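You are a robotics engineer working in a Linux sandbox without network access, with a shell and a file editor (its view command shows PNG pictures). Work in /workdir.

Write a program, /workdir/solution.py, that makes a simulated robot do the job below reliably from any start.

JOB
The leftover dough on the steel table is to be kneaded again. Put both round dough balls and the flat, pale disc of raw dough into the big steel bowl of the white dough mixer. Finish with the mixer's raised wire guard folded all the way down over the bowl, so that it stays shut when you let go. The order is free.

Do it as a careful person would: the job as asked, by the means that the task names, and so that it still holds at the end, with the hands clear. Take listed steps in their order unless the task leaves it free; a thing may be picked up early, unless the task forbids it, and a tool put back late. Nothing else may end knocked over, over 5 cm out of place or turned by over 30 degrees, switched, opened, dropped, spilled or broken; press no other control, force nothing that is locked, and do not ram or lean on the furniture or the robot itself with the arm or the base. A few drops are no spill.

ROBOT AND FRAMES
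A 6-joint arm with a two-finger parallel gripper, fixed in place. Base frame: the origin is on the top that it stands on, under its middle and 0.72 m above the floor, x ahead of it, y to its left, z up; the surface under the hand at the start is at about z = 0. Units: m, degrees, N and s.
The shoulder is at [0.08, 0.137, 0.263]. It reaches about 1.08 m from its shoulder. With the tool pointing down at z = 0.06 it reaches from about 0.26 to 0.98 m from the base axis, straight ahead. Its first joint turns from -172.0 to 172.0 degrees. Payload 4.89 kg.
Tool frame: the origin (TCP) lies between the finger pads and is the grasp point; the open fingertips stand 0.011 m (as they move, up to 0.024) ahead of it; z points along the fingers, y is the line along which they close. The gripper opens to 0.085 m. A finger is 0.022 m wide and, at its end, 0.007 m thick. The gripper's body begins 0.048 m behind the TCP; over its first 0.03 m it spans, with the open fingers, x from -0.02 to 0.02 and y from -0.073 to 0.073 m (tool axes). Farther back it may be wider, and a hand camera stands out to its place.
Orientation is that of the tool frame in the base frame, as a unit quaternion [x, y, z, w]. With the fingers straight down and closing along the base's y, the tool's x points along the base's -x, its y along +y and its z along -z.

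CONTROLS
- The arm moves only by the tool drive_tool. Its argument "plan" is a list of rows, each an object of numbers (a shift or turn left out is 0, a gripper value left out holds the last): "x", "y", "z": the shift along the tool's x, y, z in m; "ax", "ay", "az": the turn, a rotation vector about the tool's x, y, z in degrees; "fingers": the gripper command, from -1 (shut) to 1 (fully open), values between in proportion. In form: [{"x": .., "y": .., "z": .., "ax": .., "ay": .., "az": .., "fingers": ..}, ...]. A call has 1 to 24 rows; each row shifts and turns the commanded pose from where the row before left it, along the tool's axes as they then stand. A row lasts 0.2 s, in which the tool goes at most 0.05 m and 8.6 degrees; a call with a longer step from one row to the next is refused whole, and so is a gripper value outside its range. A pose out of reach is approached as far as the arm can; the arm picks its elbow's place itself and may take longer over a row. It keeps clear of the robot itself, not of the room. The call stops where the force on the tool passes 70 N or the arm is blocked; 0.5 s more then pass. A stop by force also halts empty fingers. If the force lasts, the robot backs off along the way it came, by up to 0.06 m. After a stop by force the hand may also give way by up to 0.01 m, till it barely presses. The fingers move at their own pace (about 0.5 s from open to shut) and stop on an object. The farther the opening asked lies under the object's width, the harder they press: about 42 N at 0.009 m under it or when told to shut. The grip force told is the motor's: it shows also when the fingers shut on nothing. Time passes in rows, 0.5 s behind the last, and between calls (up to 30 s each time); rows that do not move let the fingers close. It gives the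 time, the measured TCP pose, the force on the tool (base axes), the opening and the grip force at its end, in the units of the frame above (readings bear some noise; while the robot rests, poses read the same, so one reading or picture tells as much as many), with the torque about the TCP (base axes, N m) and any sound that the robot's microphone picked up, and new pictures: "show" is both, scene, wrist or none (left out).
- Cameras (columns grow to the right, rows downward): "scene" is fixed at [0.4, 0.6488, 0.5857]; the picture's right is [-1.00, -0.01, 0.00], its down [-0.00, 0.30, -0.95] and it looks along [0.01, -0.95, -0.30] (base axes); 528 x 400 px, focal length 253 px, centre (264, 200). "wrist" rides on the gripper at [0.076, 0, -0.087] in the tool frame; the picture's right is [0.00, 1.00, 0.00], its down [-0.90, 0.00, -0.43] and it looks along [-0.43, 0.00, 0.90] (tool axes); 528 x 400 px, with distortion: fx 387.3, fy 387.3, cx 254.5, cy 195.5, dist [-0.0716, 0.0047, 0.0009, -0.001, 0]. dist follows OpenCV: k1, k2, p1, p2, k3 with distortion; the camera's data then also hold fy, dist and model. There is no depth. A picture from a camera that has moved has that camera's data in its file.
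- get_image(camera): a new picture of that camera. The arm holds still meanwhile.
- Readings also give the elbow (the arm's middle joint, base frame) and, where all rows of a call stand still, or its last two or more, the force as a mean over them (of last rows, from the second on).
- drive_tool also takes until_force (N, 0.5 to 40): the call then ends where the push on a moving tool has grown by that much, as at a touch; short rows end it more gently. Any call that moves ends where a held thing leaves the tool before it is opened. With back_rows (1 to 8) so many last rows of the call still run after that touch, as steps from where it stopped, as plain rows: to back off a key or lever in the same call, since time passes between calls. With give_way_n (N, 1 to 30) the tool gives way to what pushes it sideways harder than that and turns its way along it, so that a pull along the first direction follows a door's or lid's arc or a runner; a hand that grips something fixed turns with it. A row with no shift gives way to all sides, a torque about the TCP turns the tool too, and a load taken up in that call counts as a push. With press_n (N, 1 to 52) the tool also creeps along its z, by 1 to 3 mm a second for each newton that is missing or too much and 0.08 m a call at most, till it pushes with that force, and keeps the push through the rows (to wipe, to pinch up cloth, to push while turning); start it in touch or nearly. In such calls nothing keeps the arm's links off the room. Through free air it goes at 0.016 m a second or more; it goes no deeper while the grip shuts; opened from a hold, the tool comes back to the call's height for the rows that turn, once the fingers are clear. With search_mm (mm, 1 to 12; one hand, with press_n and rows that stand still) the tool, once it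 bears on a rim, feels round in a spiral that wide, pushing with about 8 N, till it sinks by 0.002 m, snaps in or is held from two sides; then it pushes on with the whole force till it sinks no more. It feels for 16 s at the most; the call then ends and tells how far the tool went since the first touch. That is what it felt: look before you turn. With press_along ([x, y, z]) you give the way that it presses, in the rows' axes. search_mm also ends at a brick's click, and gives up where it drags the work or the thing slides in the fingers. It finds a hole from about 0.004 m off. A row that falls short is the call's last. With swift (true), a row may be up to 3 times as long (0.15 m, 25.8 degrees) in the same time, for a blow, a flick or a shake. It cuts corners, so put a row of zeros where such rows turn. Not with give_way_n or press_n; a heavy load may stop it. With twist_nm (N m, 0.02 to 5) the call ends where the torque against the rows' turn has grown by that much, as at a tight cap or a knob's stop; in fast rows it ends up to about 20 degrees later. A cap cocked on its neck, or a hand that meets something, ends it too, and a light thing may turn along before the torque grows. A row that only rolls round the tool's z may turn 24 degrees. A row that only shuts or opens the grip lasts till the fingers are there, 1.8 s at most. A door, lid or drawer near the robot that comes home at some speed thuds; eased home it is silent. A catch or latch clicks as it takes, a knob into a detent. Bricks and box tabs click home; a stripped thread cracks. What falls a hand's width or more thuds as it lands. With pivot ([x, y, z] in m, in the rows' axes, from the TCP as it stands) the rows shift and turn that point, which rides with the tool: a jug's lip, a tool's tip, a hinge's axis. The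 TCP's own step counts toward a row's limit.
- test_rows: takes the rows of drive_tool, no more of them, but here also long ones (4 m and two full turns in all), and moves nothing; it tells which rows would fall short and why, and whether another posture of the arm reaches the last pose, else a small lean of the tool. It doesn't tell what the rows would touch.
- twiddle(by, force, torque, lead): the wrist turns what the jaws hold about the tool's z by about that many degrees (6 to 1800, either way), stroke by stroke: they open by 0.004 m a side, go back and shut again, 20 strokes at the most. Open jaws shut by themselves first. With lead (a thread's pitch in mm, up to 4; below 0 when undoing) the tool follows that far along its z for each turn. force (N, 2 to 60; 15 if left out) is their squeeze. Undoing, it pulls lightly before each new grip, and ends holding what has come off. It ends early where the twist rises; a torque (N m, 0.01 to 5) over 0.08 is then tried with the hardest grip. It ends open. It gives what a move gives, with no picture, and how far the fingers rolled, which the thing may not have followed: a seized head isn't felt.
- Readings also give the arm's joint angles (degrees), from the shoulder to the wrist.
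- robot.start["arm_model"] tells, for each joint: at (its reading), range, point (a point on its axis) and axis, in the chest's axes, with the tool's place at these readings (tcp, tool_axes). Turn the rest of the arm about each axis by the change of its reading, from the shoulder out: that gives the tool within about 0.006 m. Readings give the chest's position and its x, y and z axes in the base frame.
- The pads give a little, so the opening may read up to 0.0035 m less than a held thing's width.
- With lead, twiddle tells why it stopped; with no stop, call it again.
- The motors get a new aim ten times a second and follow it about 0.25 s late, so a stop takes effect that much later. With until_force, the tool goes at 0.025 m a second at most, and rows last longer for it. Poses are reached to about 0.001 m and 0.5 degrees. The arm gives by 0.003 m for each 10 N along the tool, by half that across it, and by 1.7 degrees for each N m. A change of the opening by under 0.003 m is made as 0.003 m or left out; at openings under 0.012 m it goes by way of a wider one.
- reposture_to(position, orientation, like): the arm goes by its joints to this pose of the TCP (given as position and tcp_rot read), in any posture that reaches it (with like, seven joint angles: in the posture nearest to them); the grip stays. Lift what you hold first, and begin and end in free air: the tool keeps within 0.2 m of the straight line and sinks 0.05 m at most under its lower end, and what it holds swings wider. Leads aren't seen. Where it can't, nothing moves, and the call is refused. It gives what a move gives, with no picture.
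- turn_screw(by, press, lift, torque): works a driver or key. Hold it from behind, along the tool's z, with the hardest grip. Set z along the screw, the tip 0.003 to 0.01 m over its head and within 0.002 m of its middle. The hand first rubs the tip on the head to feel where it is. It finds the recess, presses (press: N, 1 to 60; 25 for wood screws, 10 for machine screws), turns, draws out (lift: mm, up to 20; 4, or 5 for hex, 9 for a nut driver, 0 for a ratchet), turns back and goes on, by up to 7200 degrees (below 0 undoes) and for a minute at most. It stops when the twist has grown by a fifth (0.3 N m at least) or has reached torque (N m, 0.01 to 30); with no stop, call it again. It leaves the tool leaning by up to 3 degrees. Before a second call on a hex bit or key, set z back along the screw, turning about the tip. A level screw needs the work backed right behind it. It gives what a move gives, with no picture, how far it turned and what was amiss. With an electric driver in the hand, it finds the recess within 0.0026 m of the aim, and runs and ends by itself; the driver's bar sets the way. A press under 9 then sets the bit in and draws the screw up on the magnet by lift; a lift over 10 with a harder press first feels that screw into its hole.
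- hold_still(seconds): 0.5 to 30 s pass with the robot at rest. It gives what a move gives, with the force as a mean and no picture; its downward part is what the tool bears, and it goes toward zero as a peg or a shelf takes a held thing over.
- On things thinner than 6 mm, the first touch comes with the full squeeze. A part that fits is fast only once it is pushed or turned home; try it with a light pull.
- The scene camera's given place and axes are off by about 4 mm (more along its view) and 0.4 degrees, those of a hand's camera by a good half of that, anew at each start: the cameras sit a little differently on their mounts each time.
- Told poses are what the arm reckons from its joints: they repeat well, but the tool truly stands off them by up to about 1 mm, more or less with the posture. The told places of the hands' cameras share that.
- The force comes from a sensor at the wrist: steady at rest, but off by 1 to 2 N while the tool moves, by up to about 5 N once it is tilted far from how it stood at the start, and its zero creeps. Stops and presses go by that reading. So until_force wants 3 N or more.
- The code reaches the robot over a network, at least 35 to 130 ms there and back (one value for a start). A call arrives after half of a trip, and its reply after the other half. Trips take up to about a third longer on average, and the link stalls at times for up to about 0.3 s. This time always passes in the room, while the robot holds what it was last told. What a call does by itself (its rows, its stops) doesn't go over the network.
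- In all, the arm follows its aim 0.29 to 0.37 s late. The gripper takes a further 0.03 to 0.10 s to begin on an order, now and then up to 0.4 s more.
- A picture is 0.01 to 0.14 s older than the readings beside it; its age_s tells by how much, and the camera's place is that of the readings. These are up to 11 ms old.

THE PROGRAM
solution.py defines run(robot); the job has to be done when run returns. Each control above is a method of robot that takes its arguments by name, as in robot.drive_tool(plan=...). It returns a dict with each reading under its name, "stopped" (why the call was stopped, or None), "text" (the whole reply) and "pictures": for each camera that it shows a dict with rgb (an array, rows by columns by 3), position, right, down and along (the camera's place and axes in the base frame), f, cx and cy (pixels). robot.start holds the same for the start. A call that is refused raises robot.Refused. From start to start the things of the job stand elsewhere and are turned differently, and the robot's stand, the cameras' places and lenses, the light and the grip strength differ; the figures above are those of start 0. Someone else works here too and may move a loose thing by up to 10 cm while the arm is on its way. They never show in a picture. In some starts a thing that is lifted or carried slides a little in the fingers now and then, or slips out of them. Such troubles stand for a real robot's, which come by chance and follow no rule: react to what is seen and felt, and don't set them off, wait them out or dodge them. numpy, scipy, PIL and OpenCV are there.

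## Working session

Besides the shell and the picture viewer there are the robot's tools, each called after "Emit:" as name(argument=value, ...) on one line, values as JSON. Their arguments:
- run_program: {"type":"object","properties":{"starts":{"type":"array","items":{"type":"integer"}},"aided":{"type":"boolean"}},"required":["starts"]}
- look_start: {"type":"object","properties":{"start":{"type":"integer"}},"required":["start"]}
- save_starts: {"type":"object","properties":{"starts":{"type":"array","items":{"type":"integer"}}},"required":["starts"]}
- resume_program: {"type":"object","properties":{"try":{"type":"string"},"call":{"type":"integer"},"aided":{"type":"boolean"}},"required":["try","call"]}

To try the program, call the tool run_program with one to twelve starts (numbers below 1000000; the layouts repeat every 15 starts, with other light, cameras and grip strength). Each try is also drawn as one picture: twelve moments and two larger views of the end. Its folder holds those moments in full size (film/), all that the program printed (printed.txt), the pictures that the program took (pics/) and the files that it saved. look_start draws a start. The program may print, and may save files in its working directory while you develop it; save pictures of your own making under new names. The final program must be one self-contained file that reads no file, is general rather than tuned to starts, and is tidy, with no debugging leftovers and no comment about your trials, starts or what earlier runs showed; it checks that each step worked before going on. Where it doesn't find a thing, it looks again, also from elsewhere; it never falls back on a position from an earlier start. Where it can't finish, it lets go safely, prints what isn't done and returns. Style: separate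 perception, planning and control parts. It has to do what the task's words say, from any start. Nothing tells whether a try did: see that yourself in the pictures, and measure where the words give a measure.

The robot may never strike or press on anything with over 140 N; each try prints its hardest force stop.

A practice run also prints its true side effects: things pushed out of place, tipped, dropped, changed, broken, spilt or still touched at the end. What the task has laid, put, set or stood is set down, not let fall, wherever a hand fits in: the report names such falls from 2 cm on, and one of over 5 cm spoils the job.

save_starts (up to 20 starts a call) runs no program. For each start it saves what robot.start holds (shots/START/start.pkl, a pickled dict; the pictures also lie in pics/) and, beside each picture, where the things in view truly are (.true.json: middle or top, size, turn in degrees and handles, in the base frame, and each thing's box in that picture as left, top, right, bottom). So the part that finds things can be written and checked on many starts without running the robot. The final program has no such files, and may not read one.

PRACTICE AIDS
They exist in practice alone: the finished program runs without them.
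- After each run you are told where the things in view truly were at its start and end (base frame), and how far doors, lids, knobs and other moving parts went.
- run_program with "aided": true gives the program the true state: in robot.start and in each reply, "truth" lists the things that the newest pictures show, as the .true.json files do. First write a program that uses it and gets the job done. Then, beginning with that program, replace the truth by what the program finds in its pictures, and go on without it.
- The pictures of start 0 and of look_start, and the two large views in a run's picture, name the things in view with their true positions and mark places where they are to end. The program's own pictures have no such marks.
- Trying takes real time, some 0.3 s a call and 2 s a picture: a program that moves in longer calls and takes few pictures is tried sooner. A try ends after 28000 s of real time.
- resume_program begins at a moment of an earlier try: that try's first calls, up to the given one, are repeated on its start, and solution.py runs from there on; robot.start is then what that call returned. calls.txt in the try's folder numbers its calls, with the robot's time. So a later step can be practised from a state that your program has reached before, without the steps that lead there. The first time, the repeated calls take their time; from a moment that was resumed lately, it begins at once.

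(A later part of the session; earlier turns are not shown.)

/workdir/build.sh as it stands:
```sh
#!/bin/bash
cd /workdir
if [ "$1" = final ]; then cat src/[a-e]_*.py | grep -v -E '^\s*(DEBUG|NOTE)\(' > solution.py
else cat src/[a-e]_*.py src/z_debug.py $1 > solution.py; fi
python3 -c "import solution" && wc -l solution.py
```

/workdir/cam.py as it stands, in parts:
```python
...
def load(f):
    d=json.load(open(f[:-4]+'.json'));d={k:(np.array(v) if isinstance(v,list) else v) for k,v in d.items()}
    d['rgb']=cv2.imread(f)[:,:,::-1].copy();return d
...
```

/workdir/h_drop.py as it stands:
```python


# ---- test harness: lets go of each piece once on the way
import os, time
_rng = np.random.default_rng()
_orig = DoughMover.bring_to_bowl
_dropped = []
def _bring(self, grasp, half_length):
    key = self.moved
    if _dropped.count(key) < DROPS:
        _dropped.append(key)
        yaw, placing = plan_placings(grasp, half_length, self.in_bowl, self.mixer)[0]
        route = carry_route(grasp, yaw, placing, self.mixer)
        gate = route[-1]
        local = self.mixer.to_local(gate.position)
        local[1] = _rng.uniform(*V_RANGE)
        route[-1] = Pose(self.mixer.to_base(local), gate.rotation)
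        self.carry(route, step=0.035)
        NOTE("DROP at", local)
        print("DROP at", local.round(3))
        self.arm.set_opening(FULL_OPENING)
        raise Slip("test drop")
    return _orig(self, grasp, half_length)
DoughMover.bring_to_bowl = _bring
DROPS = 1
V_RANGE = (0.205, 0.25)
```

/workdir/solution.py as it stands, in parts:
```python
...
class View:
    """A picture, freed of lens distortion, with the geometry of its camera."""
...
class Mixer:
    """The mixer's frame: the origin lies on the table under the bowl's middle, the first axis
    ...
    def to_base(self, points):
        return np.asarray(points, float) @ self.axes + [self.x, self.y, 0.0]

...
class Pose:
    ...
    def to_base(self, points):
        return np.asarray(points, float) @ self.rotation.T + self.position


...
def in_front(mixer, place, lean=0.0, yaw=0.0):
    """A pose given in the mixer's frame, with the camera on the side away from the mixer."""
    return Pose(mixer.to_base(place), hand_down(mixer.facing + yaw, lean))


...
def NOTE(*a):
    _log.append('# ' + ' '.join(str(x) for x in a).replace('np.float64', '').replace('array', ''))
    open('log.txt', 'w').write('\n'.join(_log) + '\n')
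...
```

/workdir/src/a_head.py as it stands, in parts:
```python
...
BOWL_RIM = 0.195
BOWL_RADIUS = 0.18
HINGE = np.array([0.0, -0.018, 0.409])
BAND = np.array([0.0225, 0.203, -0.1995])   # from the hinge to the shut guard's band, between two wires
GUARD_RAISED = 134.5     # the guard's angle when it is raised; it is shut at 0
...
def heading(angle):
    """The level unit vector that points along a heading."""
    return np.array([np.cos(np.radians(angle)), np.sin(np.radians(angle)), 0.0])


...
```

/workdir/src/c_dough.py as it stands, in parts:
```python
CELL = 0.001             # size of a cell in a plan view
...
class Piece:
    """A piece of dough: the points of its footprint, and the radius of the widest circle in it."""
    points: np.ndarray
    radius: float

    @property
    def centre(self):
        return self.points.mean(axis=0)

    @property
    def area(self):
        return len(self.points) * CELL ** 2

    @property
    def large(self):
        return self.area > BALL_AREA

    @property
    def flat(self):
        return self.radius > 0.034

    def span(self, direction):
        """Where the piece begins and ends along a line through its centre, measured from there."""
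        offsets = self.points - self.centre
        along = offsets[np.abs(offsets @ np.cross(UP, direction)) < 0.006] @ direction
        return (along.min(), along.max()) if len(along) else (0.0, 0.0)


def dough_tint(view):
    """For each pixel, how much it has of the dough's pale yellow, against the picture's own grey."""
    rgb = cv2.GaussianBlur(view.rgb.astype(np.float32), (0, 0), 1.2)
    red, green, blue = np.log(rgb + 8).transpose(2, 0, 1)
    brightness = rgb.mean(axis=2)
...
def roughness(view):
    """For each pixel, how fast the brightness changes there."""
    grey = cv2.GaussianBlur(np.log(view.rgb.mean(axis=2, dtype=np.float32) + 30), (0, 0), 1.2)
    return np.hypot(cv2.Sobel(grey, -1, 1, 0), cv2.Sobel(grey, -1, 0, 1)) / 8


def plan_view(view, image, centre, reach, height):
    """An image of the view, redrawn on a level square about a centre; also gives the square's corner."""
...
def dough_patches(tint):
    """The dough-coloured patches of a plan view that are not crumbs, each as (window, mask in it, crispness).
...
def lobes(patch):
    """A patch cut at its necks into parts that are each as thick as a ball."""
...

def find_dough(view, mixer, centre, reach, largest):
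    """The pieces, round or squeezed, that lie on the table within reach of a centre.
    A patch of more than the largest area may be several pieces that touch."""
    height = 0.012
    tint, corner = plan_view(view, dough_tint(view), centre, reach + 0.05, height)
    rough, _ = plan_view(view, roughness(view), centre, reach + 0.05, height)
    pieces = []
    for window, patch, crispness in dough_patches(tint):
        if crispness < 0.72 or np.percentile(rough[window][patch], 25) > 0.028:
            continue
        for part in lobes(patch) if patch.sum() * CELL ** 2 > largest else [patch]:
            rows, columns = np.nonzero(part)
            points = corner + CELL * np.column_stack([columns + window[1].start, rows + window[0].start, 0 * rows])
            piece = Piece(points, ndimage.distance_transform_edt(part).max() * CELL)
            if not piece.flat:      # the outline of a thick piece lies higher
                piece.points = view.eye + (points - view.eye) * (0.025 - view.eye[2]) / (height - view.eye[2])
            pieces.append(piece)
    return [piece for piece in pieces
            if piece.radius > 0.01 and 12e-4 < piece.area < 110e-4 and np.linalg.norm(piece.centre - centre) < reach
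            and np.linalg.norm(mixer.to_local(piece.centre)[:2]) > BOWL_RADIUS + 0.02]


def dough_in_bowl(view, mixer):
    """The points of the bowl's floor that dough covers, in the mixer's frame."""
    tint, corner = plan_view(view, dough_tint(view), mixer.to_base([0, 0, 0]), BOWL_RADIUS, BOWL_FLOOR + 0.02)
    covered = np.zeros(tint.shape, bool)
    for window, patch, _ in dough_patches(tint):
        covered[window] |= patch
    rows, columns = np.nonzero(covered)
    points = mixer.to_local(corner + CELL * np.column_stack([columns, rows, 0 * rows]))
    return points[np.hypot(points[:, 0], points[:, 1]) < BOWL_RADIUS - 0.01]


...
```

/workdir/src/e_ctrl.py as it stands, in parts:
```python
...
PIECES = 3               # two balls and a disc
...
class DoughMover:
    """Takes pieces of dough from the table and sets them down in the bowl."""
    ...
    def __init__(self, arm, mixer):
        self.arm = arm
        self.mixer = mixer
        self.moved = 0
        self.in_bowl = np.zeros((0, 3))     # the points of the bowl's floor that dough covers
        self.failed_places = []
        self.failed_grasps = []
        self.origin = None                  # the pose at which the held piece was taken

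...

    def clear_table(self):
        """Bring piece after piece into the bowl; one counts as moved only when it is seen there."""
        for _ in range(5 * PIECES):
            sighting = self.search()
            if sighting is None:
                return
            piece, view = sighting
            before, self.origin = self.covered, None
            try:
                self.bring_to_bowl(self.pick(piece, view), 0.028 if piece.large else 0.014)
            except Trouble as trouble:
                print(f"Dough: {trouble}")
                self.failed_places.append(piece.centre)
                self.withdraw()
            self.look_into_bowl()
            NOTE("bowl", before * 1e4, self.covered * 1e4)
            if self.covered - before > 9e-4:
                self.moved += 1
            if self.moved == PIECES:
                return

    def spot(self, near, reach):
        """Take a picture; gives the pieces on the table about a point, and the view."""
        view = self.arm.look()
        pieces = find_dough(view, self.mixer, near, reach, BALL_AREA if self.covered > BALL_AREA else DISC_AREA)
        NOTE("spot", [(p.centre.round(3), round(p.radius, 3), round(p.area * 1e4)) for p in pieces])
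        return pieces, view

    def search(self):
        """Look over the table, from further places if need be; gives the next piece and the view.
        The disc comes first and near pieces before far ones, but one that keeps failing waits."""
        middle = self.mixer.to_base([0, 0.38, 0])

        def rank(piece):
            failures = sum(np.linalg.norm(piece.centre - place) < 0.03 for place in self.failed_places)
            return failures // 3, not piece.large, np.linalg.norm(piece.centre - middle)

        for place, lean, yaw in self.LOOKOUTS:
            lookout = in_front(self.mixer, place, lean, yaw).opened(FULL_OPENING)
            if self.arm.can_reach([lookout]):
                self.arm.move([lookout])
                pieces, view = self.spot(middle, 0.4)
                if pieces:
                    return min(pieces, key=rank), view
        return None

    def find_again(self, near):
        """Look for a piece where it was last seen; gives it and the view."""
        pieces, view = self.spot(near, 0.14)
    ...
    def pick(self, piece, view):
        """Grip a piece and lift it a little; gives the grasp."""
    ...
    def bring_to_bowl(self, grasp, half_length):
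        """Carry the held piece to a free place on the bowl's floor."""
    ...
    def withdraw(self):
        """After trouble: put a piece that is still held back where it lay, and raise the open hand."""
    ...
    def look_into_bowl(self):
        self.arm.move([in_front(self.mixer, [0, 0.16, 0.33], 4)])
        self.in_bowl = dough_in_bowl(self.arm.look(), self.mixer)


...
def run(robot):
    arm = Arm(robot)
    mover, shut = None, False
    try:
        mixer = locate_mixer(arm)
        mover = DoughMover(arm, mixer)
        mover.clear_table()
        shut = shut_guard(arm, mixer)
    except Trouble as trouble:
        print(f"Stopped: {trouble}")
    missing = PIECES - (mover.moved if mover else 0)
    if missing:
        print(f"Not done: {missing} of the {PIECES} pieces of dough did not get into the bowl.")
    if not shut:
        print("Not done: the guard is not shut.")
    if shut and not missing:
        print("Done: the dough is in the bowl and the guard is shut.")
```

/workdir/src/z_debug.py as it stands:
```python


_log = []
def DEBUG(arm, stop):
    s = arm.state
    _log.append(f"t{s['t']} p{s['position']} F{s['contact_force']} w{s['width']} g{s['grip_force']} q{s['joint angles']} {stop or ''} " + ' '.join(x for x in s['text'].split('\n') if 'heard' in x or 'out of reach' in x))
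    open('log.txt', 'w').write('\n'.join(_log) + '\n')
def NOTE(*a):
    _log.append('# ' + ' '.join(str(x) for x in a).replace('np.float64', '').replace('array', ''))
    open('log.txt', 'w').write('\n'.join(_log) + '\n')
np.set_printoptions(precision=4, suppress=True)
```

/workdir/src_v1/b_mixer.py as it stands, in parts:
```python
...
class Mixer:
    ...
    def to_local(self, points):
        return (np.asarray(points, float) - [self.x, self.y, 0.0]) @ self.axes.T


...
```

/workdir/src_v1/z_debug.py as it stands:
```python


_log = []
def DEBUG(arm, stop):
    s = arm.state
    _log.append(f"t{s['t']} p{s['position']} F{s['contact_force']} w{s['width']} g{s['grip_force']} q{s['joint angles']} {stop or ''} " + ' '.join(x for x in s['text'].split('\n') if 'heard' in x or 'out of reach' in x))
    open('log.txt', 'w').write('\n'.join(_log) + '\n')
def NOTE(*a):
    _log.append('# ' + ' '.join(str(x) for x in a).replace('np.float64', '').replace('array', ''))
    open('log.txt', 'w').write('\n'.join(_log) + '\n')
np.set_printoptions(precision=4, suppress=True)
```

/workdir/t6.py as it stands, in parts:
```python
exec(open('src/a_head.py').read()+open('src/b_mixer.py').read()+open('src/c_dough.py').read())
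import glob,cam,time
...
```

```bash
cd /workdir && cp -r src src_v2 && python3 - <<'EOF'
import re
p='src/a_head.py'; s=open(p).read()
s=s.replace("BOWL_RADIUS = 0.18\n","BOWL_RADIUS = 0.18\nFOOT_RADIUS = 0.2        # of the ring that the bowl stands on\n")
open(p,'w').write(s)

p='src/c_dough.py'; s=open(p).read()
old=s[s.index("def find_dough"):s.index("def dough_in_bowl")]
new='''def find_dough(view, mixer, centre, reach, largest):
    """The pieces, round or squeezed, that lie on the table within reach of a centre, less any part
    that lies over the mixer's foot. A patch of more than the largest area may be several pieces."""
    height = 0.012
    tint, corner = plan_view(view, dough_tint(view), centre, reach + 0.05, height)
    rough, _ = plan_view(view, roughness(view), centre, reach + 0.05, height)
    rows, columns = np.indices(tint.shape)
    table = np.hypot(corner[0] + CELL * columns - mixer.x, corner[1] + CELL * rows - mixer.y) > FOOT_RADIUS
    pieces = []
    for window, patch, crispness in dough_patches(tint):
        if crispness < 0.72 or np.percentile(rough[window][patch], 25) > 0.028 or table[window][patch].mean() < 0.4:
            continue
        patch &= table[window]
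        for part in lobes(patch) if patch.sum() * CELL ** 2 > largest else [patch]:
            points = corner + CELL * np.column_stack([columns[window][part], rows[window][part], np.zeros(part.sum())])
            piece = Piece(points, ndimage.distance_transform_edt(part).max() * CELL)
            if not piece.flat:      # the outline of a thick piece lies higher
                piece.points = view.eye + (points - view.eye) * (0.025 - view.eye[2]) / (height - view.eye[2])
            pieces.append(piece)
    return [piece for piece in pieces
            if piece.radius > 0.01 and 12e-4 < piece.area < 130e-4 and np.linalg.norm(piece.centre - centre) < reach]


'''
s=s.replace(old,new)
s=s.replace("        return self.radius > 0.034\n","        return self.radius > 0.034 and self.large\n")
open(p,'w').write(s)

p='src/e_ctrl.py'; s=open(p).read()
old=s[s.index("    def clear_table"):s.index("    def spot")]
new='''    @property
    def missing(self):
        """How many pieces are not in the bowl, as far as was last seen."""
        return max(PIECES - self.moved, self.on_table)

    def clear_table(self):
        """Bring piece after piece into the bowl, till none is seen on the table any more.
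        A piece counts as moved only while it is seen in the bowl."""
        for _ in range(5 * PIECES):
            sighting = self.search()
            if sighting is None:
                return
            piece, view = sighting
            before, self.origin = self.covered, None
            try:
                self.bring_to_bowl(self.pick(piece, view), 0.028 if piece.large else 0.014)
            except Trouble as trouble:
                print(f"Dough: {trouble}")
                self.failed_places.append(piece.centre)
                self.withdraw()
            self.look_into_bowl()
            NOTE("bowl", before * 1e4, self.covered * 1e4)
            if abs(self.covered - before) > 9e-4:
                self.moved += 1 if self.covered > before else -1
        self.search()

'''
s=s.replace(old,new)
s=s.replace("""        self.moved = 0
""","""        self.moved = 0
        self.on_table = 0                   # how many pieces the last look over the table showed
""")
s=s.replace("""        \"\"\"Look over the table, from further places if need be; gives the next piece and the view.
        The disc comes first and near pieces before far ones, but one that keeps failing waits.\"\"\"""","""        \"\"\"Look over the table, also from further places while a piece is missing; gives the next piece and
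        the view. The disc comes first and near pieces before far ones, but one that keeps failing waits.\"\"\"""")
s=s.replace("""                pieces, view = self.spot(middle, 0.4)
                if pieces:
                    return min(pieces, key=rank), view
""","""                pieces, view = self.spot(middle, 0.4)
                self.on_table = len(pieces)
                if pieces:
                    return min(pieces, key=rank), view
                if not self.missing:
                    break
""")
s=s.replace("missing = PIECES - (mover.moved if mover else 0)","missing = mover.missing if mover else PIECES")
open(p,'w').write(s)
EOF
./build.sh h_drop.py
cat > t11.py <<'EOF'
import sys, glob, re, json, numpy as np
from cam import load
import solution as S
# every lookout picture of earlier runs: what find_dough gives now
tot=0
for d in sorted(glob.glob('runs/0[12]*_start*')):
    try: log=open(d+'/log.txt').read()
    except: continue
    m=re.findall(r'# mixer Mixer\(x=\(([-\d.]+)\), y=\(([-\d.]+)\), facing=\(([-\d.]+)\)',log)
    if len(m)<2: continue
    mixer=S.Mixer(*map(float,m[1]))
    out=[]
    for f in sorted(glob.glob(d+'/pics/*_wrist.png')):
        p=json.load(open(f[:-4]+'.json'))
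        for k,(place,lean,yaw) in enumerate(S.DoughMover.LOOKOUTS):
            eye=S.in_front(mixer,place,lean,yaw).to_base([0.076,0,-0.087])
            if np.linalg.norm(eye-p['position'])<0.015:
                ps=S.find_dough(S.View(load(f)),mixer,mixer.to_base([0,.38,0]),0.4,S.DISC_AREA)
                out.append(f"{k}:{[round(q.area*1e4) for q in ps]}")
    print(d[5:],' '.join(out).replace(', ',','))
EOF
python3 t11.py 2>&1 | cut -c1-220
```

```text
984 solution.py
015_start0 0:[25,75,24] 0:[25,75,24] 0:[25,24] 0:[25,24] 0:[24] 0:[24]
015_start12 0:[25,76,24] 0:[25,76,24] 0:[25,24] 0:[25,24] 0:[24] 0:[24]
016_start101 0:[25,77,25] 0:[25,25] 0:[25]
016_start102 0:[25,75,24] 0:[25,24] 0:[24]
016_start103 0:[25,76,24] 0:[25,24] 0:[24]
016_start104 0:[25,76,24] 0:[25,24] 0:[24]
016_start105 0:[25,75,24] 0:[25,24] 0:[24]
016_start106 0:[25,76,24] 0:[25,24] 0:[24] 0:[22]
016_start107 0:[26,76,24] 0:[26,24] 0:[24]
016_start108 0:[26,77,25] 0:[26,25] 0:[25]
016_start109 0:[25,74,24] 0:[25,24] 0:[24]
016_start110 0:[26,76,25] 0:[26,24] 0:[24]
016_start111 0:[26,76,24] 0:[26,24] 0:[24]
016_start112 0:[25,74,24] 0:[25,24] 0:[24]
024_start102 0:[25,75,24] 0:[25,24] 0:[24]
024_start105 0:[25,75,24] 0:[25,24] 0:[24]
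024_start106 0:[25,75,24] 0:[25,24] 0:[24]
024_start107 0:[26,76,24] 0:[26,24] 0:[24]
024_start108 0:[26,77,25] 0:[26,25] 0:[24] 0:[22] 1:[21] 2:[21] 4:[21] 3:[22] 2:[20] 4:[20]
024_start110 0:[26,76,24] 0:[26,24] 0:[24]
026_start201 0:[26,77,25] 0:[64,26,25] 0:[26,25] 0:[23,25] 0:[25] 0:[33]
026_start202 0:[25,76,24] 0:[63,25,24] 0:[25,24] 0:[35,24] 0:[24] 0:[25]
026_start203 0:[26,76,24] 0:[65,26,24] 0:[65,26,25] 0:[65,26,24] 0:[65,26,24] 0:[65,26,25] 0:[65,24] 0:[63,24] 0:[59,24] 0:[58] 0:[61] 0:[62] 1:[61] 2:[60] 4:[60] 0:[62] 1:[61] 2:[60] 4:[60] 0:[62]
026_start204 0:[26,77,25] 0:[60,26,25] 0:[26,25] 0:[23,25] 0:[24,25] 0:[25] 0:[33]
027_start203 0:[26,76,25] 0:[26,24] 0:[27,25] 0:[27,25] 0:[27,24] 0:[27,24] 0:[27,24] 0:[27,25] 0:[27,25] 0:[27,24] 0:[27,25] 0:[27,24] 0:[27,25] 0:[27,25] 0:[27,24] 0:[27,24] 0:[27,24] 0:[27,25] 0:[27,24] 0:[27,24] 0:[2
027_start205 0:[25,76,25] 0:[66,25,24] 0:[25,24] 0:[24]
027_start206 0:[26,77,25] 0:[26,25] 0:[37,25] 0:[25] 0:[33]
027_start207 0:[26,77,25] 0:[26,25] 0:[37,25] 0:[37,25] 0:[37,25] 0:[37,25] 0:[37,24] 0:[37,25] 0:[37,25] 0:[37,25] 0:[37,25] 0:[37,25] 0:[37,25] 0:[37,25] 0:[25] 0:[35]
028_start203 0:[26,76,24] 0:[69,26,24] 0:[26,24] 0:[26,24] 0:[24] 0:[35]
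028_start207 0:[26,77,24] 0:[57,26,25] 0:[78,26,24] 0:[57,26,25] 0:[58,26,24] 0:[57,26,24] 0:[58,25] 0:[57,32]
028_start208 0:[26,77,25] 0:[58,26,25] 0:[26,25] 0:[36,25] 0:[29,25] 0:[25] 0:[33]
028_start209 0:[25,76,24] 0:[66,26,24] 0:[25,24] 0:[35,24] 0:[24] 0:[30] 0:[30] 0:[30] 0:[30] 0:[30] 0:[30] 0:[30] 0:[30] 0:[30] 0:[30]
028_start210 0:[25,74,24] 0:[63,25,24] 0:[25,24] 0:[22,24] 0:[24] 0:[32]
028_start211 0:[26,77,25] 0:[63,26,25] 0:[26,24] 0:[37,25] 0:[25] 0:[26]
```

Emit:
run_program(starts=[207,209,203,208,210,211], aided=true)

```text
start 207: the program ran to its end; ended at 358 s after 260 calls; force stops 0; side effects: none; picture: runs/029_start207/film.png
truly, at the start (base frame, m): masa ball middle [0.326, -0.402, 0.022]; masa ball middle [0.359, -0.242, 0.02]; raw arepa middle [0.17, -0.369, 0.007]; mixer guard middle [0.237, -0.752, 0.518], turned to 134.5 degrees (shut 0.0, open 134.0)
truly, at the end (base frame, m): mixer guard middle [0.237, -0.717, 0.315], turned to -0.0 degrees (shut 0.0, open 134.0); head lock lever middle [0.496, -0.526, 0.227], turned to 0.0 degrees (shut 0.0, open 90.0); feed tray middle [0.631, -0.447, 0.383], turned -90.0 degrees; grinder pusher middle [0.631, -0.546, 0.481], turned -90.0 degrees
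truly, parts that move: mixer guard turns from 0 (shut) to 134 (open) degrees: 134.5 at the start, -0 to 134.5 on the way, -0 at the end; head lock lever turns from 0 (shut) to 90 (open) degrees: 0 at the start, 0 to 0 on the way, 0 at the end; grinder stop button slides from 0 (shut) to 4 (open) mm: -0 at the start, -0 to -0 on the way, -0 at the end; grinder start button slides from 0 (shut) to 4 (open) mm: -0 at the start, -0 to -0 on the way, -0 at the end; mixer bowl turns from 0 (shut) to 360 (open) degrees: 0 at the start, 0 to 0 on the way, 0 at the end; kitchen scale tare button slides from 0 (shut) to 2 (open) mm: -0 at the start, -0 to -0 on the way, -0 at the end; dough spiral turns from 0 (shut) to 360 (open) degrees: 0 at the start, 0 to 0 on the way, 0 at the end; mixer bowl turns from 0 (shut) to 360 (open) degrees: 0 at the start, 0 to 0 on the way, 0 at the end
DROP at [0.005 0.219 0.27 ]
Dough: test drop
Dough: the piece has moved
Dough: the piece has moved
Dough: the piece has moved
DROP at [-0.03  0.22  0.27]
Dough: test drop
DROP at [0.045 0.235 0.27 ]
Dough: test drop
Dough: the piece slipped out of the fingers
Dough: the piece slipped out of the fingers
Done: the dough is in the bowl and the guard is shut.

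start 209: the program ran to its end; ended at 300 s after 217 calls; force stops 0; side effects: none; picture: runs/029_start209/film.png
truly, at the start (base frame, m): masa ball middle [0.326, -0.352, 0.022]; masa ball middle [0.359, -0.192, 0.02]; raw arepa middle [0.17, -0.319, 0.007]; mixer guard middle [0.237, -0.702, 0.518], turned to 134.5 degrees (shut 0.0, open 134.0)
truly, at the end (base frame, m): mixer guard middle [0.237, -0.667, 0.315], turned to -0.0 degrees (shut 0.0, open 134.0); head lock lever middle [0.496, -0.476, 0.227], turned to 0.0 degrees (shut 0.0, open 90.0); feed tray middle [0.631, -0.397, 0.383], turned -90.0 degrees; grinder pusher middle [0.631, -0.496, 0.481], turned -90.0 degrees
truly, parts that move: mixer guard turns from 0 (shut) to 134 (open) degrees: 134.5 at the start, -0 to 134.5 on the way, -0 at the end; grinder stop button slides from 0 (shut) to 4 (open) mm: -0 at the start, -0 to -0 on the way, -0 at the end; grinder start button slides from 0 (shut) to 4 (open) mm: -0 at the start, -0 to -0 on the way, -0 at the end; head lock lever turns from 0 (shut) to 90 (open) degrees: 0 at the start, 0 to 0 on the way, 0 at the end; mixer bowl turns from 0 (shut) to 360 (open) degrees: 0 at the start, 0 to 0 on the way, 0 at the end; dough spiral turns from 0 (shut) to 360 (open) degrees: 0 at the start, 0 to 0 on the way, 0 at the end; mixer bowl turns from 0 (shut) to 360 (open) degrees: 0 at the start, 0 to 0 on the way, -0 at the end
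DROP at [0.01  0.248 0.27 ]
Dough: test drop
Dough: the piece slipped out of the fingers
DROP at [-0.04   0.241  0.27 ]
Dough: test drop
DROP at [-0.02   0.234  0.27 ]
Dough: test drop
Done: the dough is in the bowl and the guard is shut.

start 203: the program ran to its end; ended at 258 s after 179 calls; force stops 0; side effects: none; picture: runs/029_start203/film.png
truly, at the start (base frame, m): masa ball middle [0.326, -0.402, 0.022]; masa ball middle [0.359, -0.242, 0.02]; raw arepa middle [0.17, -0.369, 0.007]; mixer guard middle [0.237, -0.752, 0.518], turned to 134.5 degrees (shut 0.0, open 134.0)
truly, at the end (base frame, m): mixer guard middle [0.237, -0.717, 0.315], turned to -0.0 degrees (shut 0.0, open 134.0); head lock lever middle [0.496, -0.526, 0.227], turned to 0.0 degrees (shut 0.0, open 90.0); feed tray middle [0.631, -0.447, 0.383], turned -90.0 degrees; grinder pusher middle [0.631, -0.546, 0.481], turned -90.0 degrees
truly, parts that move: mixer guard turns from 0 (shut) to 134 (open) degrees: 134.5 at the start, -0 to 134.5 on the way, -0 at the end; head lock lever turns from 0 (shut) to 90 (open) degrees: 0 at the start, 0 to 0 on the way, 0 at the end; grinder stop button slides from 0 (shut) to 4 (open) mm: -0 at the start, -0 to -0 on the way, -0 at the end; grinder start button slides from 0 (shut) to 4 (open) mm: -0 at the start, -0 to -0 on the way, -0 at the end; mixer bowl turns from 0 (shut) to 360 (open) degrees: 0 at the start, 0 to 0 on the way, -0 at the end; dough spiral turns from 0 (shut) to 360 (open) degrees: 0 at the start, 0 to 0 on the way, 0 at the end; mixer bowl turns from 0 (shut) to 360 (open) degrees: 0 at the start, 0 to 0 on the way, -0 at the end
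DROP at [0.005 0.223 0.27 ]
Dough: test drop
DROP at [-0.025  0.234  0.27 ]
Dough: test drop
DROP at [-0.     0.233  0.27 ]
Dough: test drop
Done: the dough is in the bowl and the guard is shut.

start 208: the program ran to its end; ended at 260 s after 184 calls; force stops 0; side effects: none; picture: runs/029_start208/film.png
truly, at the start (base frame, m): masa ball middle [0.326, -0.402, 0.022]; masa ball middle [0.359, -0.242, 0.02]; raw arepa middle [0.17, -0.369, 0.007]; mixer guard middle [0.237, -0.752, 0.518], turned to 134.5 degrees (shut 0.0, open 134.0)
truly, at the end (base frame, m): mixer guard middle [0.237, -0.717, 0.315], turned to -0.0 degrees (shut 0.0, open 134.0); head lock lever middle [0.496, -0.526, 0.227], turned to 0.0 degrees (shut 0.0, open 90.0); feed tray middle [0.631, -0.447, 0.383], turned -90.0 degrees; grinder pusher middle [0.631, -0.546, 0.481], turned -90.0 degrees
truly, parts that move: mixer guard turns from 0 (shut) to 134 (open) degrees: 134.5 at the start, -0 to 134.5 on the way, -0 at the end; head lock lever turns from 0 (shut) to 90 (open) degrees: 0 at the start, 0 to 0 on the way, 0 at the end; grinder stop button slides from 0 (shut) to 4 (open) mm: -0 at the start, -0 to -0 on the way, -0 at the end; grinder start button slides from 0 (shut) to 4 (open) mm: -0 at the start, -0 to -0 on the way, -0 at the end; mixer bowl turns from 0 (shut) to 360 (open) degrees: 0 at the start, 0 to 0 on the way, 0 at the end; dough spiral turns from 0 (shut) to 360 (open) degrees: 0 at the start, 0 to 0 on the way, 0 at the end; mixer bowl turns from 0 (shut) to 360 (open) degrees: 0 at the start, 0 to 0 on the way, 0 at the end
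DROP at [0.005 0.246 0.27 ]
Dough: test drop
Dough: the piece slipped out of the fingers
DROP at [-0.03   0.215  0.27 ]
Dough: test drop
DROP at [-0.     0.211  0.27 ]
Dough: test drop
Done: the dough is in the bowl and the guard is shut.

start 210: the program ran to its end; ended at 235 s after 162 calls; force stops 0; side effects: none; picture: runs/029_start210/film.png
truly, at the start (base frame, m): masa ball middle [0.326, -0.402, 0.022]; mixer bowl top [0.24, -0.759, 0.036], turned -90.0 degrees; masa ball middle [0.359, -0.242, 0.02]; raw arepa middle [0.17, -0.37, 0.007]; mixer guard middle [0.236, -0.752, 0.518], turned to 134.5 degrees (shut 0.0, open 134.0)
truly, at the end (base frame, m): mixer guard middle [0.236, -0.717, 0.315], turned to -0.0 degrees (shut 0.0, open 134.0); head lock lever middle [0.496, -0.526, 0.227], turned to 0.0 degrees (shut 0.0, open 90.0); feed tray middle [0.631, -0.447, 0.383], turned -90.0 degrees; grinder pusher middle [0.631, -0.546, 0.481], turned -90.0 degrees
truly, parts that move: mixer guard turns from 0 (shut) to 134 (open) degrees: 134.5 at the start, -0 to 134.5 on the way, -0 at the end; grinder stop button slides from 0 (shut) to 4 (open) mm: -0 at the start, -0 to -0 on the way, -0 at the end; grinder start button slides from 0 (shut) to 4 (open) mm: -0 at the start, -0 to -0 on the way, -0 at the end; head lock lever turns from 0 (shut) to 90 (open) degrees: 0 at the start, 0 to 0 on the way, 0 at the end; mixer bowl turns from 0 (shut) to 360 (open) degrees: 0 at the start, 0 to 0 on the way, 0 at the end; dough spiral turns from 0 (shut) to 360 (open) degrees: 0 at the start, 0 to 0 on the way, 0 at the end; mixer bowl turns from 0 (shut) to 360 (open) degrees: 0 at the start, 0 to 0 on the way, -0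 at the end
DROP at [0.01  0.221 0.27 ]
Dough: test drop
DROP at [-0.02   0.246  0.27 ]
Dough: test drop
DROP at [0.005 0.227 0.27 ]
Dough: test drop
Done: the dough is in the bowl and the guard is shut.

start 211: the program ran to its end; ended at 277 s after 184 calls; force stops 0; side effects: none; picture: runs/029_start211/film.png
truly, at the start (base frame, m): masa ball middle [0.326, -0.402, 0.022]; masa ball middle [0.359, -0.242, 0.02]; raw arepa middle [0.17, -0.369, 0.007]; mixer guard middle [0.237, -0.752, 0.518], turned to 134.5 degrees (shut 0.0, open 134.0)
truly, at the end (base frame, m): mixer guard middle [0.237, -0.717, 0.315], turned to -0.0 degrees (shut 0.0, open 134.0); head lock lever middle [0.496, -0.526, 0.227], turned to 0.0 degrees (shut 0.0, open 90.0); feed tray middle [0.631, -0.447, 0.383], turned -90.0 degrees; grinder pusher middle [0.631, -0.546, 0.481], turned -90.0 degrees
truly, parts that move: mixer guard turns from 0 (shut) to 134 (open) degrees: 134.5 at the start, -0 to 134.5 on the way, -0 at the end; head lock lever turns from 0 (shut) to 90 (open) degrees: 0 at the start, 0 to 0 on the way, 0 at the end; grinder stop button slides from 0 (shut) to 4 (open) mm: -0 at the start, -0 to -0 on the way, -0 at the end; grinder start button slides from 0 (shut) to 4 (open) mm: -0 at the start, -0 to -0 on the way, -0 at the end; mixer bowl turns from 0 (shut) to 360 (open) degrees: 0 at the start, 0 to 0 on the way, 0 at the end; kitchen scale tare button slides from 0 (shut) to 2 (open) mm: -0 at the start, -0 to -0 on the way, -0 at the end; dough spiral turns from 0 (shut) to 360 (open) degrees: 0 at the start, 0 to 0 on the way, 0 at the end; mixer bowl turns from 0 (shut) to 360 (open) degrees: 0 at the start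, 0 to 0 on the way, -0 at the end
DROP at [0.005 0.227 0.27 ]
Dough: test drop
DROP at [-0.045  0.236  0.27 ]
Dough: test drop
Dough: the piece slipped out of the fingers
DROP at [0.045 0.215 0.27 ]
Dough: test drop
Done: the dough is in the bowl and the guard is shut.
```

```bash
cd /workdir && cat > endpics.py <<'EOF'
"""last bowl picture and last lookout picture (and the last picture) of each try of a run"""
import sys, glob, json, numpy as np, cv2
def pick(d):
    bowl=look=None
    fs=sorted(glob.glob(d+'/pics/*_wrist.png'))
    for f in fs:
        p=json.load(open(f[:-4]+'.json')); e=np.array(p['position']); a=np.array(p['along'])
        if abs(e[2]-0.411)<0.008 and e[1]<-0.40 and a[2]<-0.8: bowl=f
        if abs(e[2]-0.588)<0.012 and a[2]<-0.95: look=f
    return bowl,look,fs[-1]
ims=[]
ds=[d for a in sys.argv[3:] for d in sorted(glob.glob(f'runs/{a}*'))]
s=float(sys.argv[2])
for d in ds:
    for f in pick(d):
        m=cv2.resize(cv2.imread(f),None,fx=s,fy=s,interpolation=cv2.INTER_AREA)
        cv2.putText(m,d[5:]+' '+f[-13:-10],(3,14),0,0.45,(0,255,255),1); ims.append(m)
cols=6
while len(ims)%cols: ims.append(ims[0]*0)
cv2.imwrite(sys.argv[1],np.vstack([np.hstack(ims[i:i+cols]) for i in range(0,len(ims),cols)]))
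EOF
python3 endpics.py v/a.png 0.6 029_
```

```text
(no output)
```

View /workdir/v/a.png

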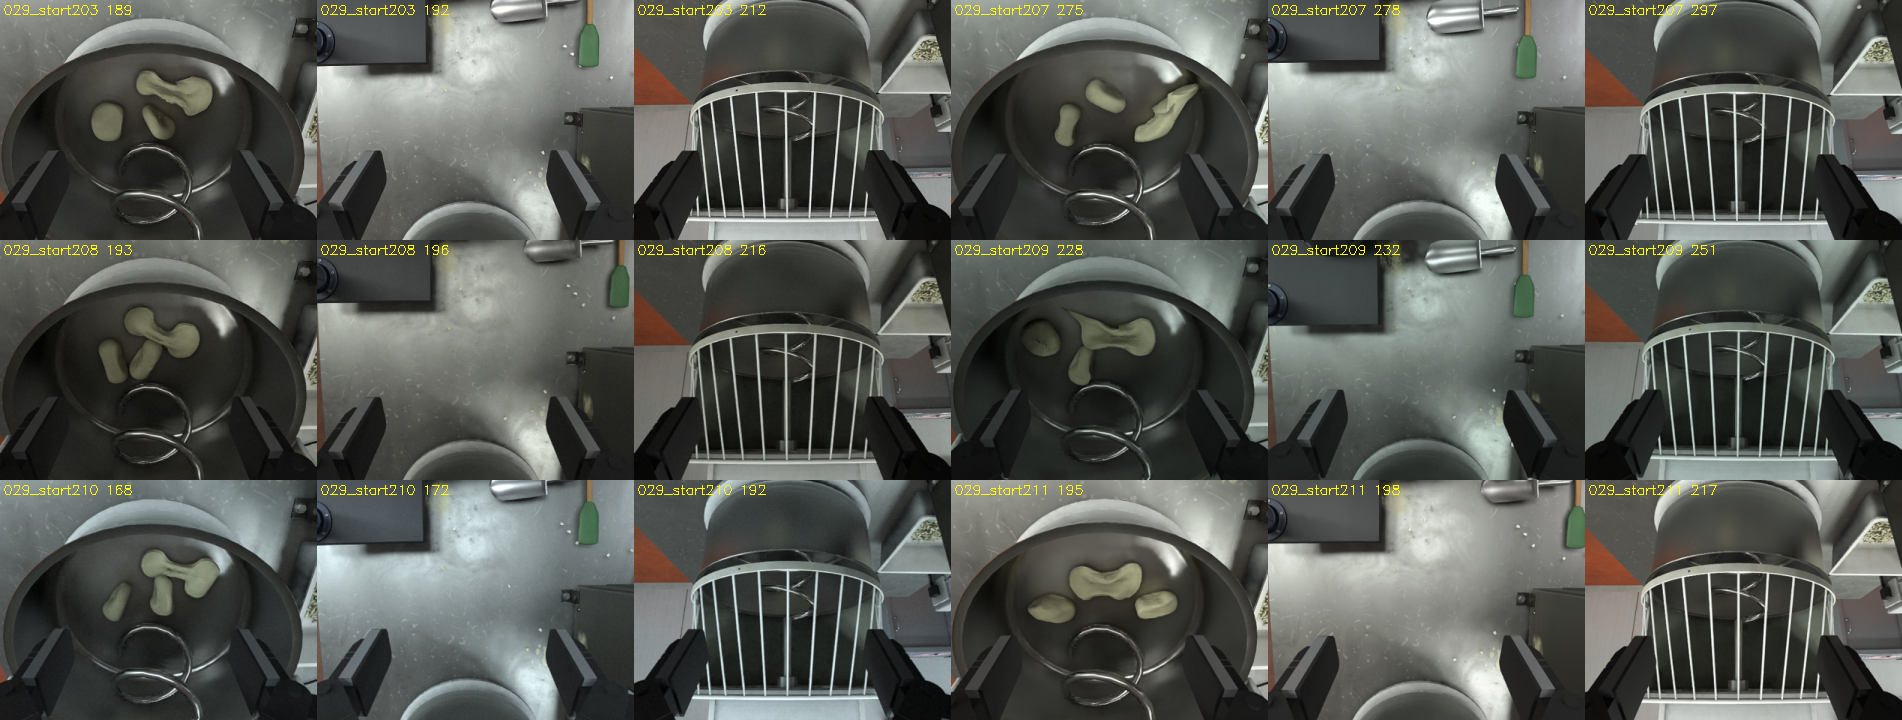

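```bash
cd /workdir && cat > h_move.py <<'EOF'


# ---- test harness: the first looks at each piece show it where it is not (as if it was moved afterwards)
_rng = np.random.default_rng()
_spot = DoughMover.spot
_st = dict(key=None, left=0, pieces=None)
def _fake(self, near, reach):
    pieces, view = _spot(self, near, reach)
    if reach > 0.3 and _st["key"] != self.moved and pieces:
        middle = self.mixer.to_base([0, 0.38, 0])
        real = min(pieces, key=lambda p: (not p.large, np.linalg.norm(p.centre - middle)))
        while True:
            shift = _rng.uniform(0.03, 0.10) * heading(_rng.uniform(0, 360))
            c = real.centre + shift
            if self.mixer.to_local(c)[1] > 0.27 and c[1] < -0.19 and c[0] < 0.42 and np.hypot(c[0], c[1]) > 0.33 and all(
                    np.linalg.norm(c - o.centre) > 0.09 for o in pieces if o is not real):
                break
        _st.update(key=self.moved, left=int(_rng.integers(1, 4)), pieces=[Piece(real.points + shift, real.radius)])
        print("FAKE", _st["left"], "looks, shift", shift.round(3))
    if _st["left"] > 0:
        _st["left"] -= 1
        return _st["pieces"], view
    return pieces, view
DoughMover.spot = _fake
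EOF
./build.sh h_move.py
```

```text
982 solution.py
```

Emit:
run_program(starts=[212,213,214,215,216], aided=true)

```text
start 212: the program ran to its end; ended at 196 s after 127 calls; force stops 0; side effects: none; picture: runs/030_start212/film.png
truly, at the start (base frame, m): masa ball middle [0.326, -0.402, 0.022]; masa ball middle [0.359, -0.242, 0.02]; raw arepa middle [0.17, -0.369, 0.007]; mixer guard middle [0.237, -0.752, 0.518], turned to 134.5 degrees (shut 0.0, open 134.0)
truly, at the end (base frame, m): masa ball middle [0.202, -0.732, 0.061]; mixer guard middle [0.237, -0.717, 0.315], turned to -0.0 degrees (shut 0.0, open 134.0); head lock lever middle [0.496, -0.526, 0.227], turned to 0.0 degrees (shut 0.0, open 90.0); feed tray middle [0.631, -0.447, 0.383], turned -90.0 degrees; grinder pusher middle [0.631, -0.546, 0.481], turned -90.0 degrees
truly, parts that move: mixer guard turns from 0 (shut) to 134 (open) degrees: 134.5 at the start, -0 to 134.5 on the way, -0 at the end; head lock lever turns from 0 (shut) to 90 (open) degrees: 0 at the start, 0 to 0 on the way, 0 at the end; grinder stop button slides from 0 (shut) to 4 (open) mm: -0 at the start, -0 to -0 on the way, -0 at the end; grinder start button slides from 0 (shut) to 4 (open) mm: -0 at the start, -0 to -0 on the way, -0 at the end; kitchen scale tare button slides from 0 (shut) to 2 (open) mm: -0 at the start, -0 to -0 on the way, -0 at the end; mixer bowl turns from 0 (shut) to 360 (open) degrees: 0 at the start, 0 to 0 on the way, 0 at the end; dough spiral turns from 0 (shut) to 360 (open) degrees: 0 at the start, 0 to 0 on the way, 0 at the end; mixer bowl turns from 0 (shut) to 360 (open) degrees: 0 at the start, 0 to 0 on the way, -0 at the end
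FAKE 3 looks, shift [0.04  0.038 0.   ]
Dough: the piece has moved
FAKE 2 looks, shift [-0.079 -0.048  0.   ]
FAKE 1 looks, shift [0.043 0.039 0.   ]
Done: the dough is in the bowl and the guard is shut.

start 213: the program ran to its end; ended at 156 s after 103 calls; force stops 0; side effects: none; picture: runs/030_start213/film.png
truly, at the start (base frame, m): masa ball middle [0.326, -0.402, 0.022]; masa ball middle [0.359, -0.242, 0.02]; raw arepa middle [0.17, -0.369, 0.007]; mixer guard middle [0.237, -0.752, 0.518], turned to 134.5 degrees (shut 0.0, open 134.0)
truly, at the end (base frame, m): mixer guard middle [0.237, -0.717, 0.315], turned to -0.0 degrees (shut 0.0, open 134.0); head lock lever middle [0.496, -0.526, 0.227], turned to 0.0 degrees (shut 0.0, open 90.0); feed tray middle [0.631, -0.447, 0.383], turned -90.0 degrees; grinder pusher middle [0.631, -0.546, 0.481], turned -90.0 degrees
truly, parts that move: mixer guard turns from 0 (shut) to 134 (open) degrees: 134.5 at the start, -0 to 134.5 on the way, -0 at the end; grinder stop button slides from 0 (shut) to 4 (open) mm: -0 at the start, -0 to -0 on the way, -0 at the end; grinder start button slides from 0 (shut) to 4 (open) mm: -0 at the start, -0 to -0 on the way, -0 at the end; head lock lever turns from 0 (shut) to 90 (open) degrees: 0 at the start, 0 to 0 on the way, 0 at the end; mixer bowl turns from 0 (shut) to 360 (open) degrees: 0 at the start, 0 to 0 on the way, 0 at the end; dough spiral turns from 0 (shut) to 360 (open) degrees: 0 at the start, 0 to 0 on the way, 0 at the end; mixer bowl turns from 0 (shut) to 360 (open) degrees: 0 at the start, 0 to 0 on the way, 0 at the end
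FAKE 1 looks, shift [-0.023 -0.066  0.   ]
FAKE 1 looks, shift [0.024 0.036 0.   ]
FAKE 1 looks, shift [ 0.017 -0.026  0.   ]
Done: the dough is in the bowl and the guard is shut.

start 214: the program ran to its end; ended at 191 s after 128 calls; force stops 0; side effects: none; picture: runs/030_start214/film.png
truly, at the start (base frame, m): masa ball middle [0.326, -0.352, 0.022]; mixer bowl top [0.24, -0.709, 0.036], turned -90.0 degrees; masa ball middle [0.359, -0.192, 0.02]; raw arepa middle [0.17, -0.32, 0.007]; mixer guard middle [0.236, -0.702, 0.518], turned to 134.5 degrees (shut 0.0, open 134.0)
truly, at the end (base frame, m): mixer guard middle [0.236, -0.667, 0.315], turned to -0.0 degrees (shut 0.0, open 134.0); head lock lever middle [0.496, -0.476, 0.227], turned to 0.0 degrees (shut 0.0, open 90.0); feed tray middle [0.631, -0.397, 0.383], turned -90.0 degrees; grinder pusher middle [0.631, -0.496, 0.481], turned -90.0 degrees
truly, parts that move: mixer guard turns from 0 (shut) to 134 (open) degrees: 134.5 at the start, -0 to 134.5 on the way, -0 at the end; grinder stop button slides from 0 (shut) to 4 (open) mm: -0 at the start, -0 to -0 on the way, -0 at the end; grinder start button slides from 0 (shut) to 4 (open) mm: -0 at the start, -0 to -0 on the way, -0 at the end; head lock lever turns from 0 (shut) to 90 (open) degrees: 0 at the start, 0 to 0 on the way, 0 at the end; mixer bowl turns from 0 (shut) to 360 (open) degrees: 0 at the start, 0 to 0 on the way, 0 at the end; dough spiral turns from 0 (shut) to 360 (open) degrees: 0 at the start, 0 to 0 on the way, 0 at the end; mixer bowl turns from 0 (shut) to 360 (open) degrees: 0 at the start, 0 to 0 on the way, 0 at the end
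FAKE 1 looks, shift [ 0.062 -0.028  0.   ]
FAKE 3 looks, shift [0.028 0.035 0.   ]
Dough: the piece has moved
FAKE 2 looks, shift [-0.027 -0.018  0.   ]
Done: the dough is in the bowl and the guard is shut.

start 215: the program ran to its end; ended at 187 s after 127 calls; force stops 0; side effects: none; picture: runs/030_start215/film.png
truly, at the start (base frame, m): masa ball middle [0.326, -0.402, 0.022]; mixer bowl top [0.24, -0.759, 0.036], turned -90.0 degrees; masa ball middle [0.359, -0.242, 0.02]; raw arepa middle [0.17, -0.37, 0.007]; mixer guard middle [0.236, -0.752, 0.518], turned to 134.5 degrees (shut 0.0, open 134.0)
truly, at the end (base frame, m): mixer guard middle [0.236, -0.717, 0.315], turned to -0.0 degrees (shut 0.0, open 134.0); head lock lever middle [0.496, -0.526, 0.227], turned to 0.0 degrees (shut 0.0, open 90.0); feed tray middle [0.631, -0.447, 0.383], turned -90.0 degrees; grinder pusher middle [0.631, -0.546, 0.481], turned -90.0 degrees
truly, parts that move: mixer guard turns from 0 (shut) to 134 (open) degrees: 134.5 at the start, -0 to 134.5 on the way, -0 at the end; grinder stop button slides from 0 (shut) to 4 (open) mm: -0 at the start, -0 to -0 on the way, -0 at the end; grinder start button slides from 0 (shut) to 4 (open) mm: -0 at the start, -0 to -0 on the way, -0 at the end; head lock lever turns from 0 (shut) to 90 (open) degrees: 0 at the start, 0 to 0 on the way, 0 at the end; mixer bowl turns from 0 (shut) to 360 (open) degrees: 0 at the start, 0 to 0 on the way, 0 at the end; dough spiral turns from 0 (shut) to 360 (open) degrees: 0 at the start, 0 to 0 on the way, 0 at the end; mixer bowl turns from 0 (shut) to 360 (open) degrees: 0 at the start, 0 to 0 on the way, 0 at the end
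FAKE 2 looks, shift [-0.083 -0.048  0.   ]
FAKE 3 looks, shift [0.043 0.012 0.   ]
Dough: the piece has moved
FAKE 1 looks, shift [-0.035  0.033  0.   ]
Done: the dough is in the bowl and the guard is shut.

start 216: the program ran to its end; ended at 201 s after 160 calls; force stops 0; side effects: none; picture: runs/030_start216/film.png
truly, at the start (base frame, m): masa ball middle [0.326, -0.402, 0.022]; mixer bowl top [0.24, -0.759, 0.036], turned -90.0 degrees; masa ball middle [0.359, -0.242, 0.02]; raw arepa middle [0.17, -0.37, 0.007]; mixer guard middle [0.236, -0.752, 0.518], turned to 134.5 degrees (shut 0.0, open 134.0)
truly, at the end (base frame, m): mixer guard middle [0.236, -0.717, 0.315], turned to -0.0 degrees (shut 0.0, open 134.0); head lock lever middle [0.496, -0.526, 0.227], turned to 0.0 degrees (shut 0.0, open 90.0); feed tray middle [0.631, -0.447, 0.383], turned -90.0 degrees; grinder pusher middle [0.631, -0.546, 0.481], turned -90.0 degrees
truly, parts that move: mixer guard turns from 0 (shut) to 134 (open) degrees: 134.5 at the start, -0 to 134.5 on the way, -0 at the end; grinder stop button slides from 0 (shut) to 4 (open) mm: -0 at the start, -0 to -0 on the way, -0 at the end; grinder start button slides from 0 (shut) to 4 (open) mm: -0 at the start, -0 to -0 on the way, -0 at the end; head lock lever turns from 0 (shut) to 90 (open) degrees: 0 at the start, 0 to 0 on the way, 0 at the end; mixer bowl turns from 0 (shut) to 360 (open) degrees: 0 at the start, 0 to 0 on the way, 0 at the end; dough spiral turns from 0 (shut) to 360 (open) degrees: 0 at the start, 0 to 0 on the way, 0 at the end; mixer bowl turns from 0 (shut) to 360 (open) degrees: 0 at the start, 0 to 0 on the way, 0 at the end
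FAKE 3 looks, shift [-0.073  0.02   0.   ]
Dough: the piece has moved
FAKE 3 looks, shift [-0.02  -0.022  0.   ]
Dough: the piece has moved
FAKE 2 looks, shift [-0.086 -0.027  0.   ]
Done: the dough is in the bowl and the guard is shut.
```

```bash
cd /workdir && python3 endpics.py v/a.png 0.5 030_; grep -E "^#" runs/029_start207/log.txt | cut -c1-170 | sed -n 7,40p; python3 - <<'EOF'
import glob,json
for f in sorted(glob.glob('runs/029_start207/pics/*_wrist.json'))[8:36]:
    p=json.load(open(f)); print(f[-14:-11],[round(x,3) for x in p['position']],end=' | ')
EOF
```

```text
# spot [(([ 0.151, -0.37 ,  0.012]), (0.038), 73)]
# Grasp(middle=([ 0.1463, -0.3698,  0.0015]), width=(0.07600460064517572), yaw=(90.05309343261862), lean=0)
# DROP at [0.005  0.2187 0.27  ]
# bowl 0.0 0.0
# spot [(([ 0.378, -0.437,  0.025]), (0.025), 53), (([ 0.32 , -0.4  ,  0.025]), (0.027), 26), (([ 0.354, -0.243,  0.025]), (0.027), 25)]
# spot [(([ 0.385, -0.444,  0.025]), (0.026), 57), (([ 0.326, -0.405,  0.025]), (0.028), 26)]
# spot [(([ 0.383, -0.443,  0.025]), (0.026), 59), (([ 0.326, -0.401,  0.025]), (0.03), 31)]
# Grasp(middle=([ 0.3842, -0.4459,  0.0015]), width=(0.061582942787714215), yaw=(195.05309343261862), lean=0)
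# bowl 0.0 0.0
# spot [(([ 0.377, -0.435,  0.025]), (0.03), 62), (([ 0.319, -0.4  ,  0.025]), (0.027), 26), (([ 0.354, -0.243,  0.025]), (0.026), 25)]
# spot [(([ 0.384, -0.443,  0.025]), (0.031), 65), (([ 0.327, -0.405,  0.025]), (0.028), 26)]
# spot [(([ 0.38 , -0.442,  0.025]), (0.031), 67), (([ 0.325, -0.402,  0.025]), (0.03), 31)]
# Grasp(middle=([ 0.3806, -0.4444,  0.0015]), width=(0.06250354319254607), yaw=(195.05309343261862), lean=0)
# bowl 0.0 0.0
# spot [(([ 0.377, -0.435,  0.025]), (0.03), 63), (([ 0.32 , -0.4  ,  0.025]), (0.027), 26), (([ 0.354, -0.243,  0.025]), (0.027), 24)]
# spot [(([ 0.383, -0.443,  0.025]), (0.031), 66), (([ 0.327, -0.405,  0.025]), (0.028), 26)]
# spot [(([ 0.38 , -0.442,  0.025]), (0.031), 68), (([ 0.326, -0.402,  0.025]), (0.03), 31)]
# Grasp(middle=([ 0.3807, -0.4436,  0.0015]), width=(0.06431235429551013), yaw=(195.05309343261862), lean=0)
# bowl 0.0 0.0
# spot [(([ 0.376, -0.432,  0.025]), (0.032), 66), (([ 0.32 , -0.399,  0.025]), (0.027), 26), (([ 0.355, -0.242,  0.025]), (0.027), 25)]
# spot [(([ 0.378, -0.436,  0.025]), (0.032), 67), (([ 0.322, -0.402,  0.025]), (0.028), 27)]
# spot [(([ 0.374, -0.434,  0.025]), (0.03), 66), (([ 0.324, -0.402,  0.025]), (0.029), 32)]
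# Grasp(middle=([ 0.3231, -0.4025,  0.004 ]), width=(0.0541493750903234), yaw=(120.05309343261862), lean=0)
# place 150.05309343261862 [0.01   0.08   0.0663] [ 0.  0. -1.]
# bowl 0.0 27.05
# spot [(([ 0.376, -0.434,  0.025]), (0.032), 66), (([ 0.354, -0.243,  0.025]), (0.027), 25)]
# spot [(([ 0.356, -0.242,  0.025]), (0.028), 26)]
# spot [(([ 0.357, -0.242,  0.025]), (0.03), 31)]
# Grasp(middle=([ 0.357 , -0.2417,  0.004 ]), width=(0.055793236759825185), yaw=(90.05309343261862), lean=0)
# DROP at [-0.03  0.22  0.27]
# bowl 27.05 27.22
# spot [(([ 0.238, -0.483,  0.025]), (0.028), 33), (([ 0.376, -0.434,  0.025]), (0.032), 66)]
# spot [(([ 0.24 , -0.486,  0.025]), (0.027), 32)]
# spot [(([ 0.241, -0.484,  0.025]), (0.029), 35), (([ 0.351, -0.456,  0.025]), (0.03), 36)]
031 [0.147, -0.295, 0.101] | 040 [0.234, -0.517, 0.412] | 043 [0.231, -0.287, 0.587] | 047 [0.306, -0.458, 0.387] | 050 [0.313, -0.467, 0.196] | 054 [0.311, -0.465, 0.1] | 059 [0.234, -0.518, 0.411] | 062 [0.231, -0.288, 0.588] | 066 [0.305, -0.456, 0.387] | 069 [0.31, -0.462, 0.197] | 073 [0.307, -0.464, 0.1] | 078 [0.233, -0.52, 0.411] | 081 [0.234, -0.287, 0.587] | 085 [0.305, -0.456, 0.385] | 088 [0.309, -0.463, 0.198] | 092 [0.308, -0.463, 0.101] | 097 [0.233, -0.519, 0.411] | 100 [0.232, -0.286, 0.586] | 103 [0.282, -0.333, 0.388] | 107 [0.284, -0.339, 0.196] | 110 [0.285, -0.337, 0.102] | 124 [0.234, -0.518, 0.412] | 127 [0.234, -0.288, 0.588] | 130 [0.353, -0.168, 0.389] | 133 [0.357, -0.167, 0.197] | 137 [0.357, -0.167, 0.103] | 146 [0.234, -0.517, 0.412] | 149 [0.233, -0.288, 0.588] | 
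```

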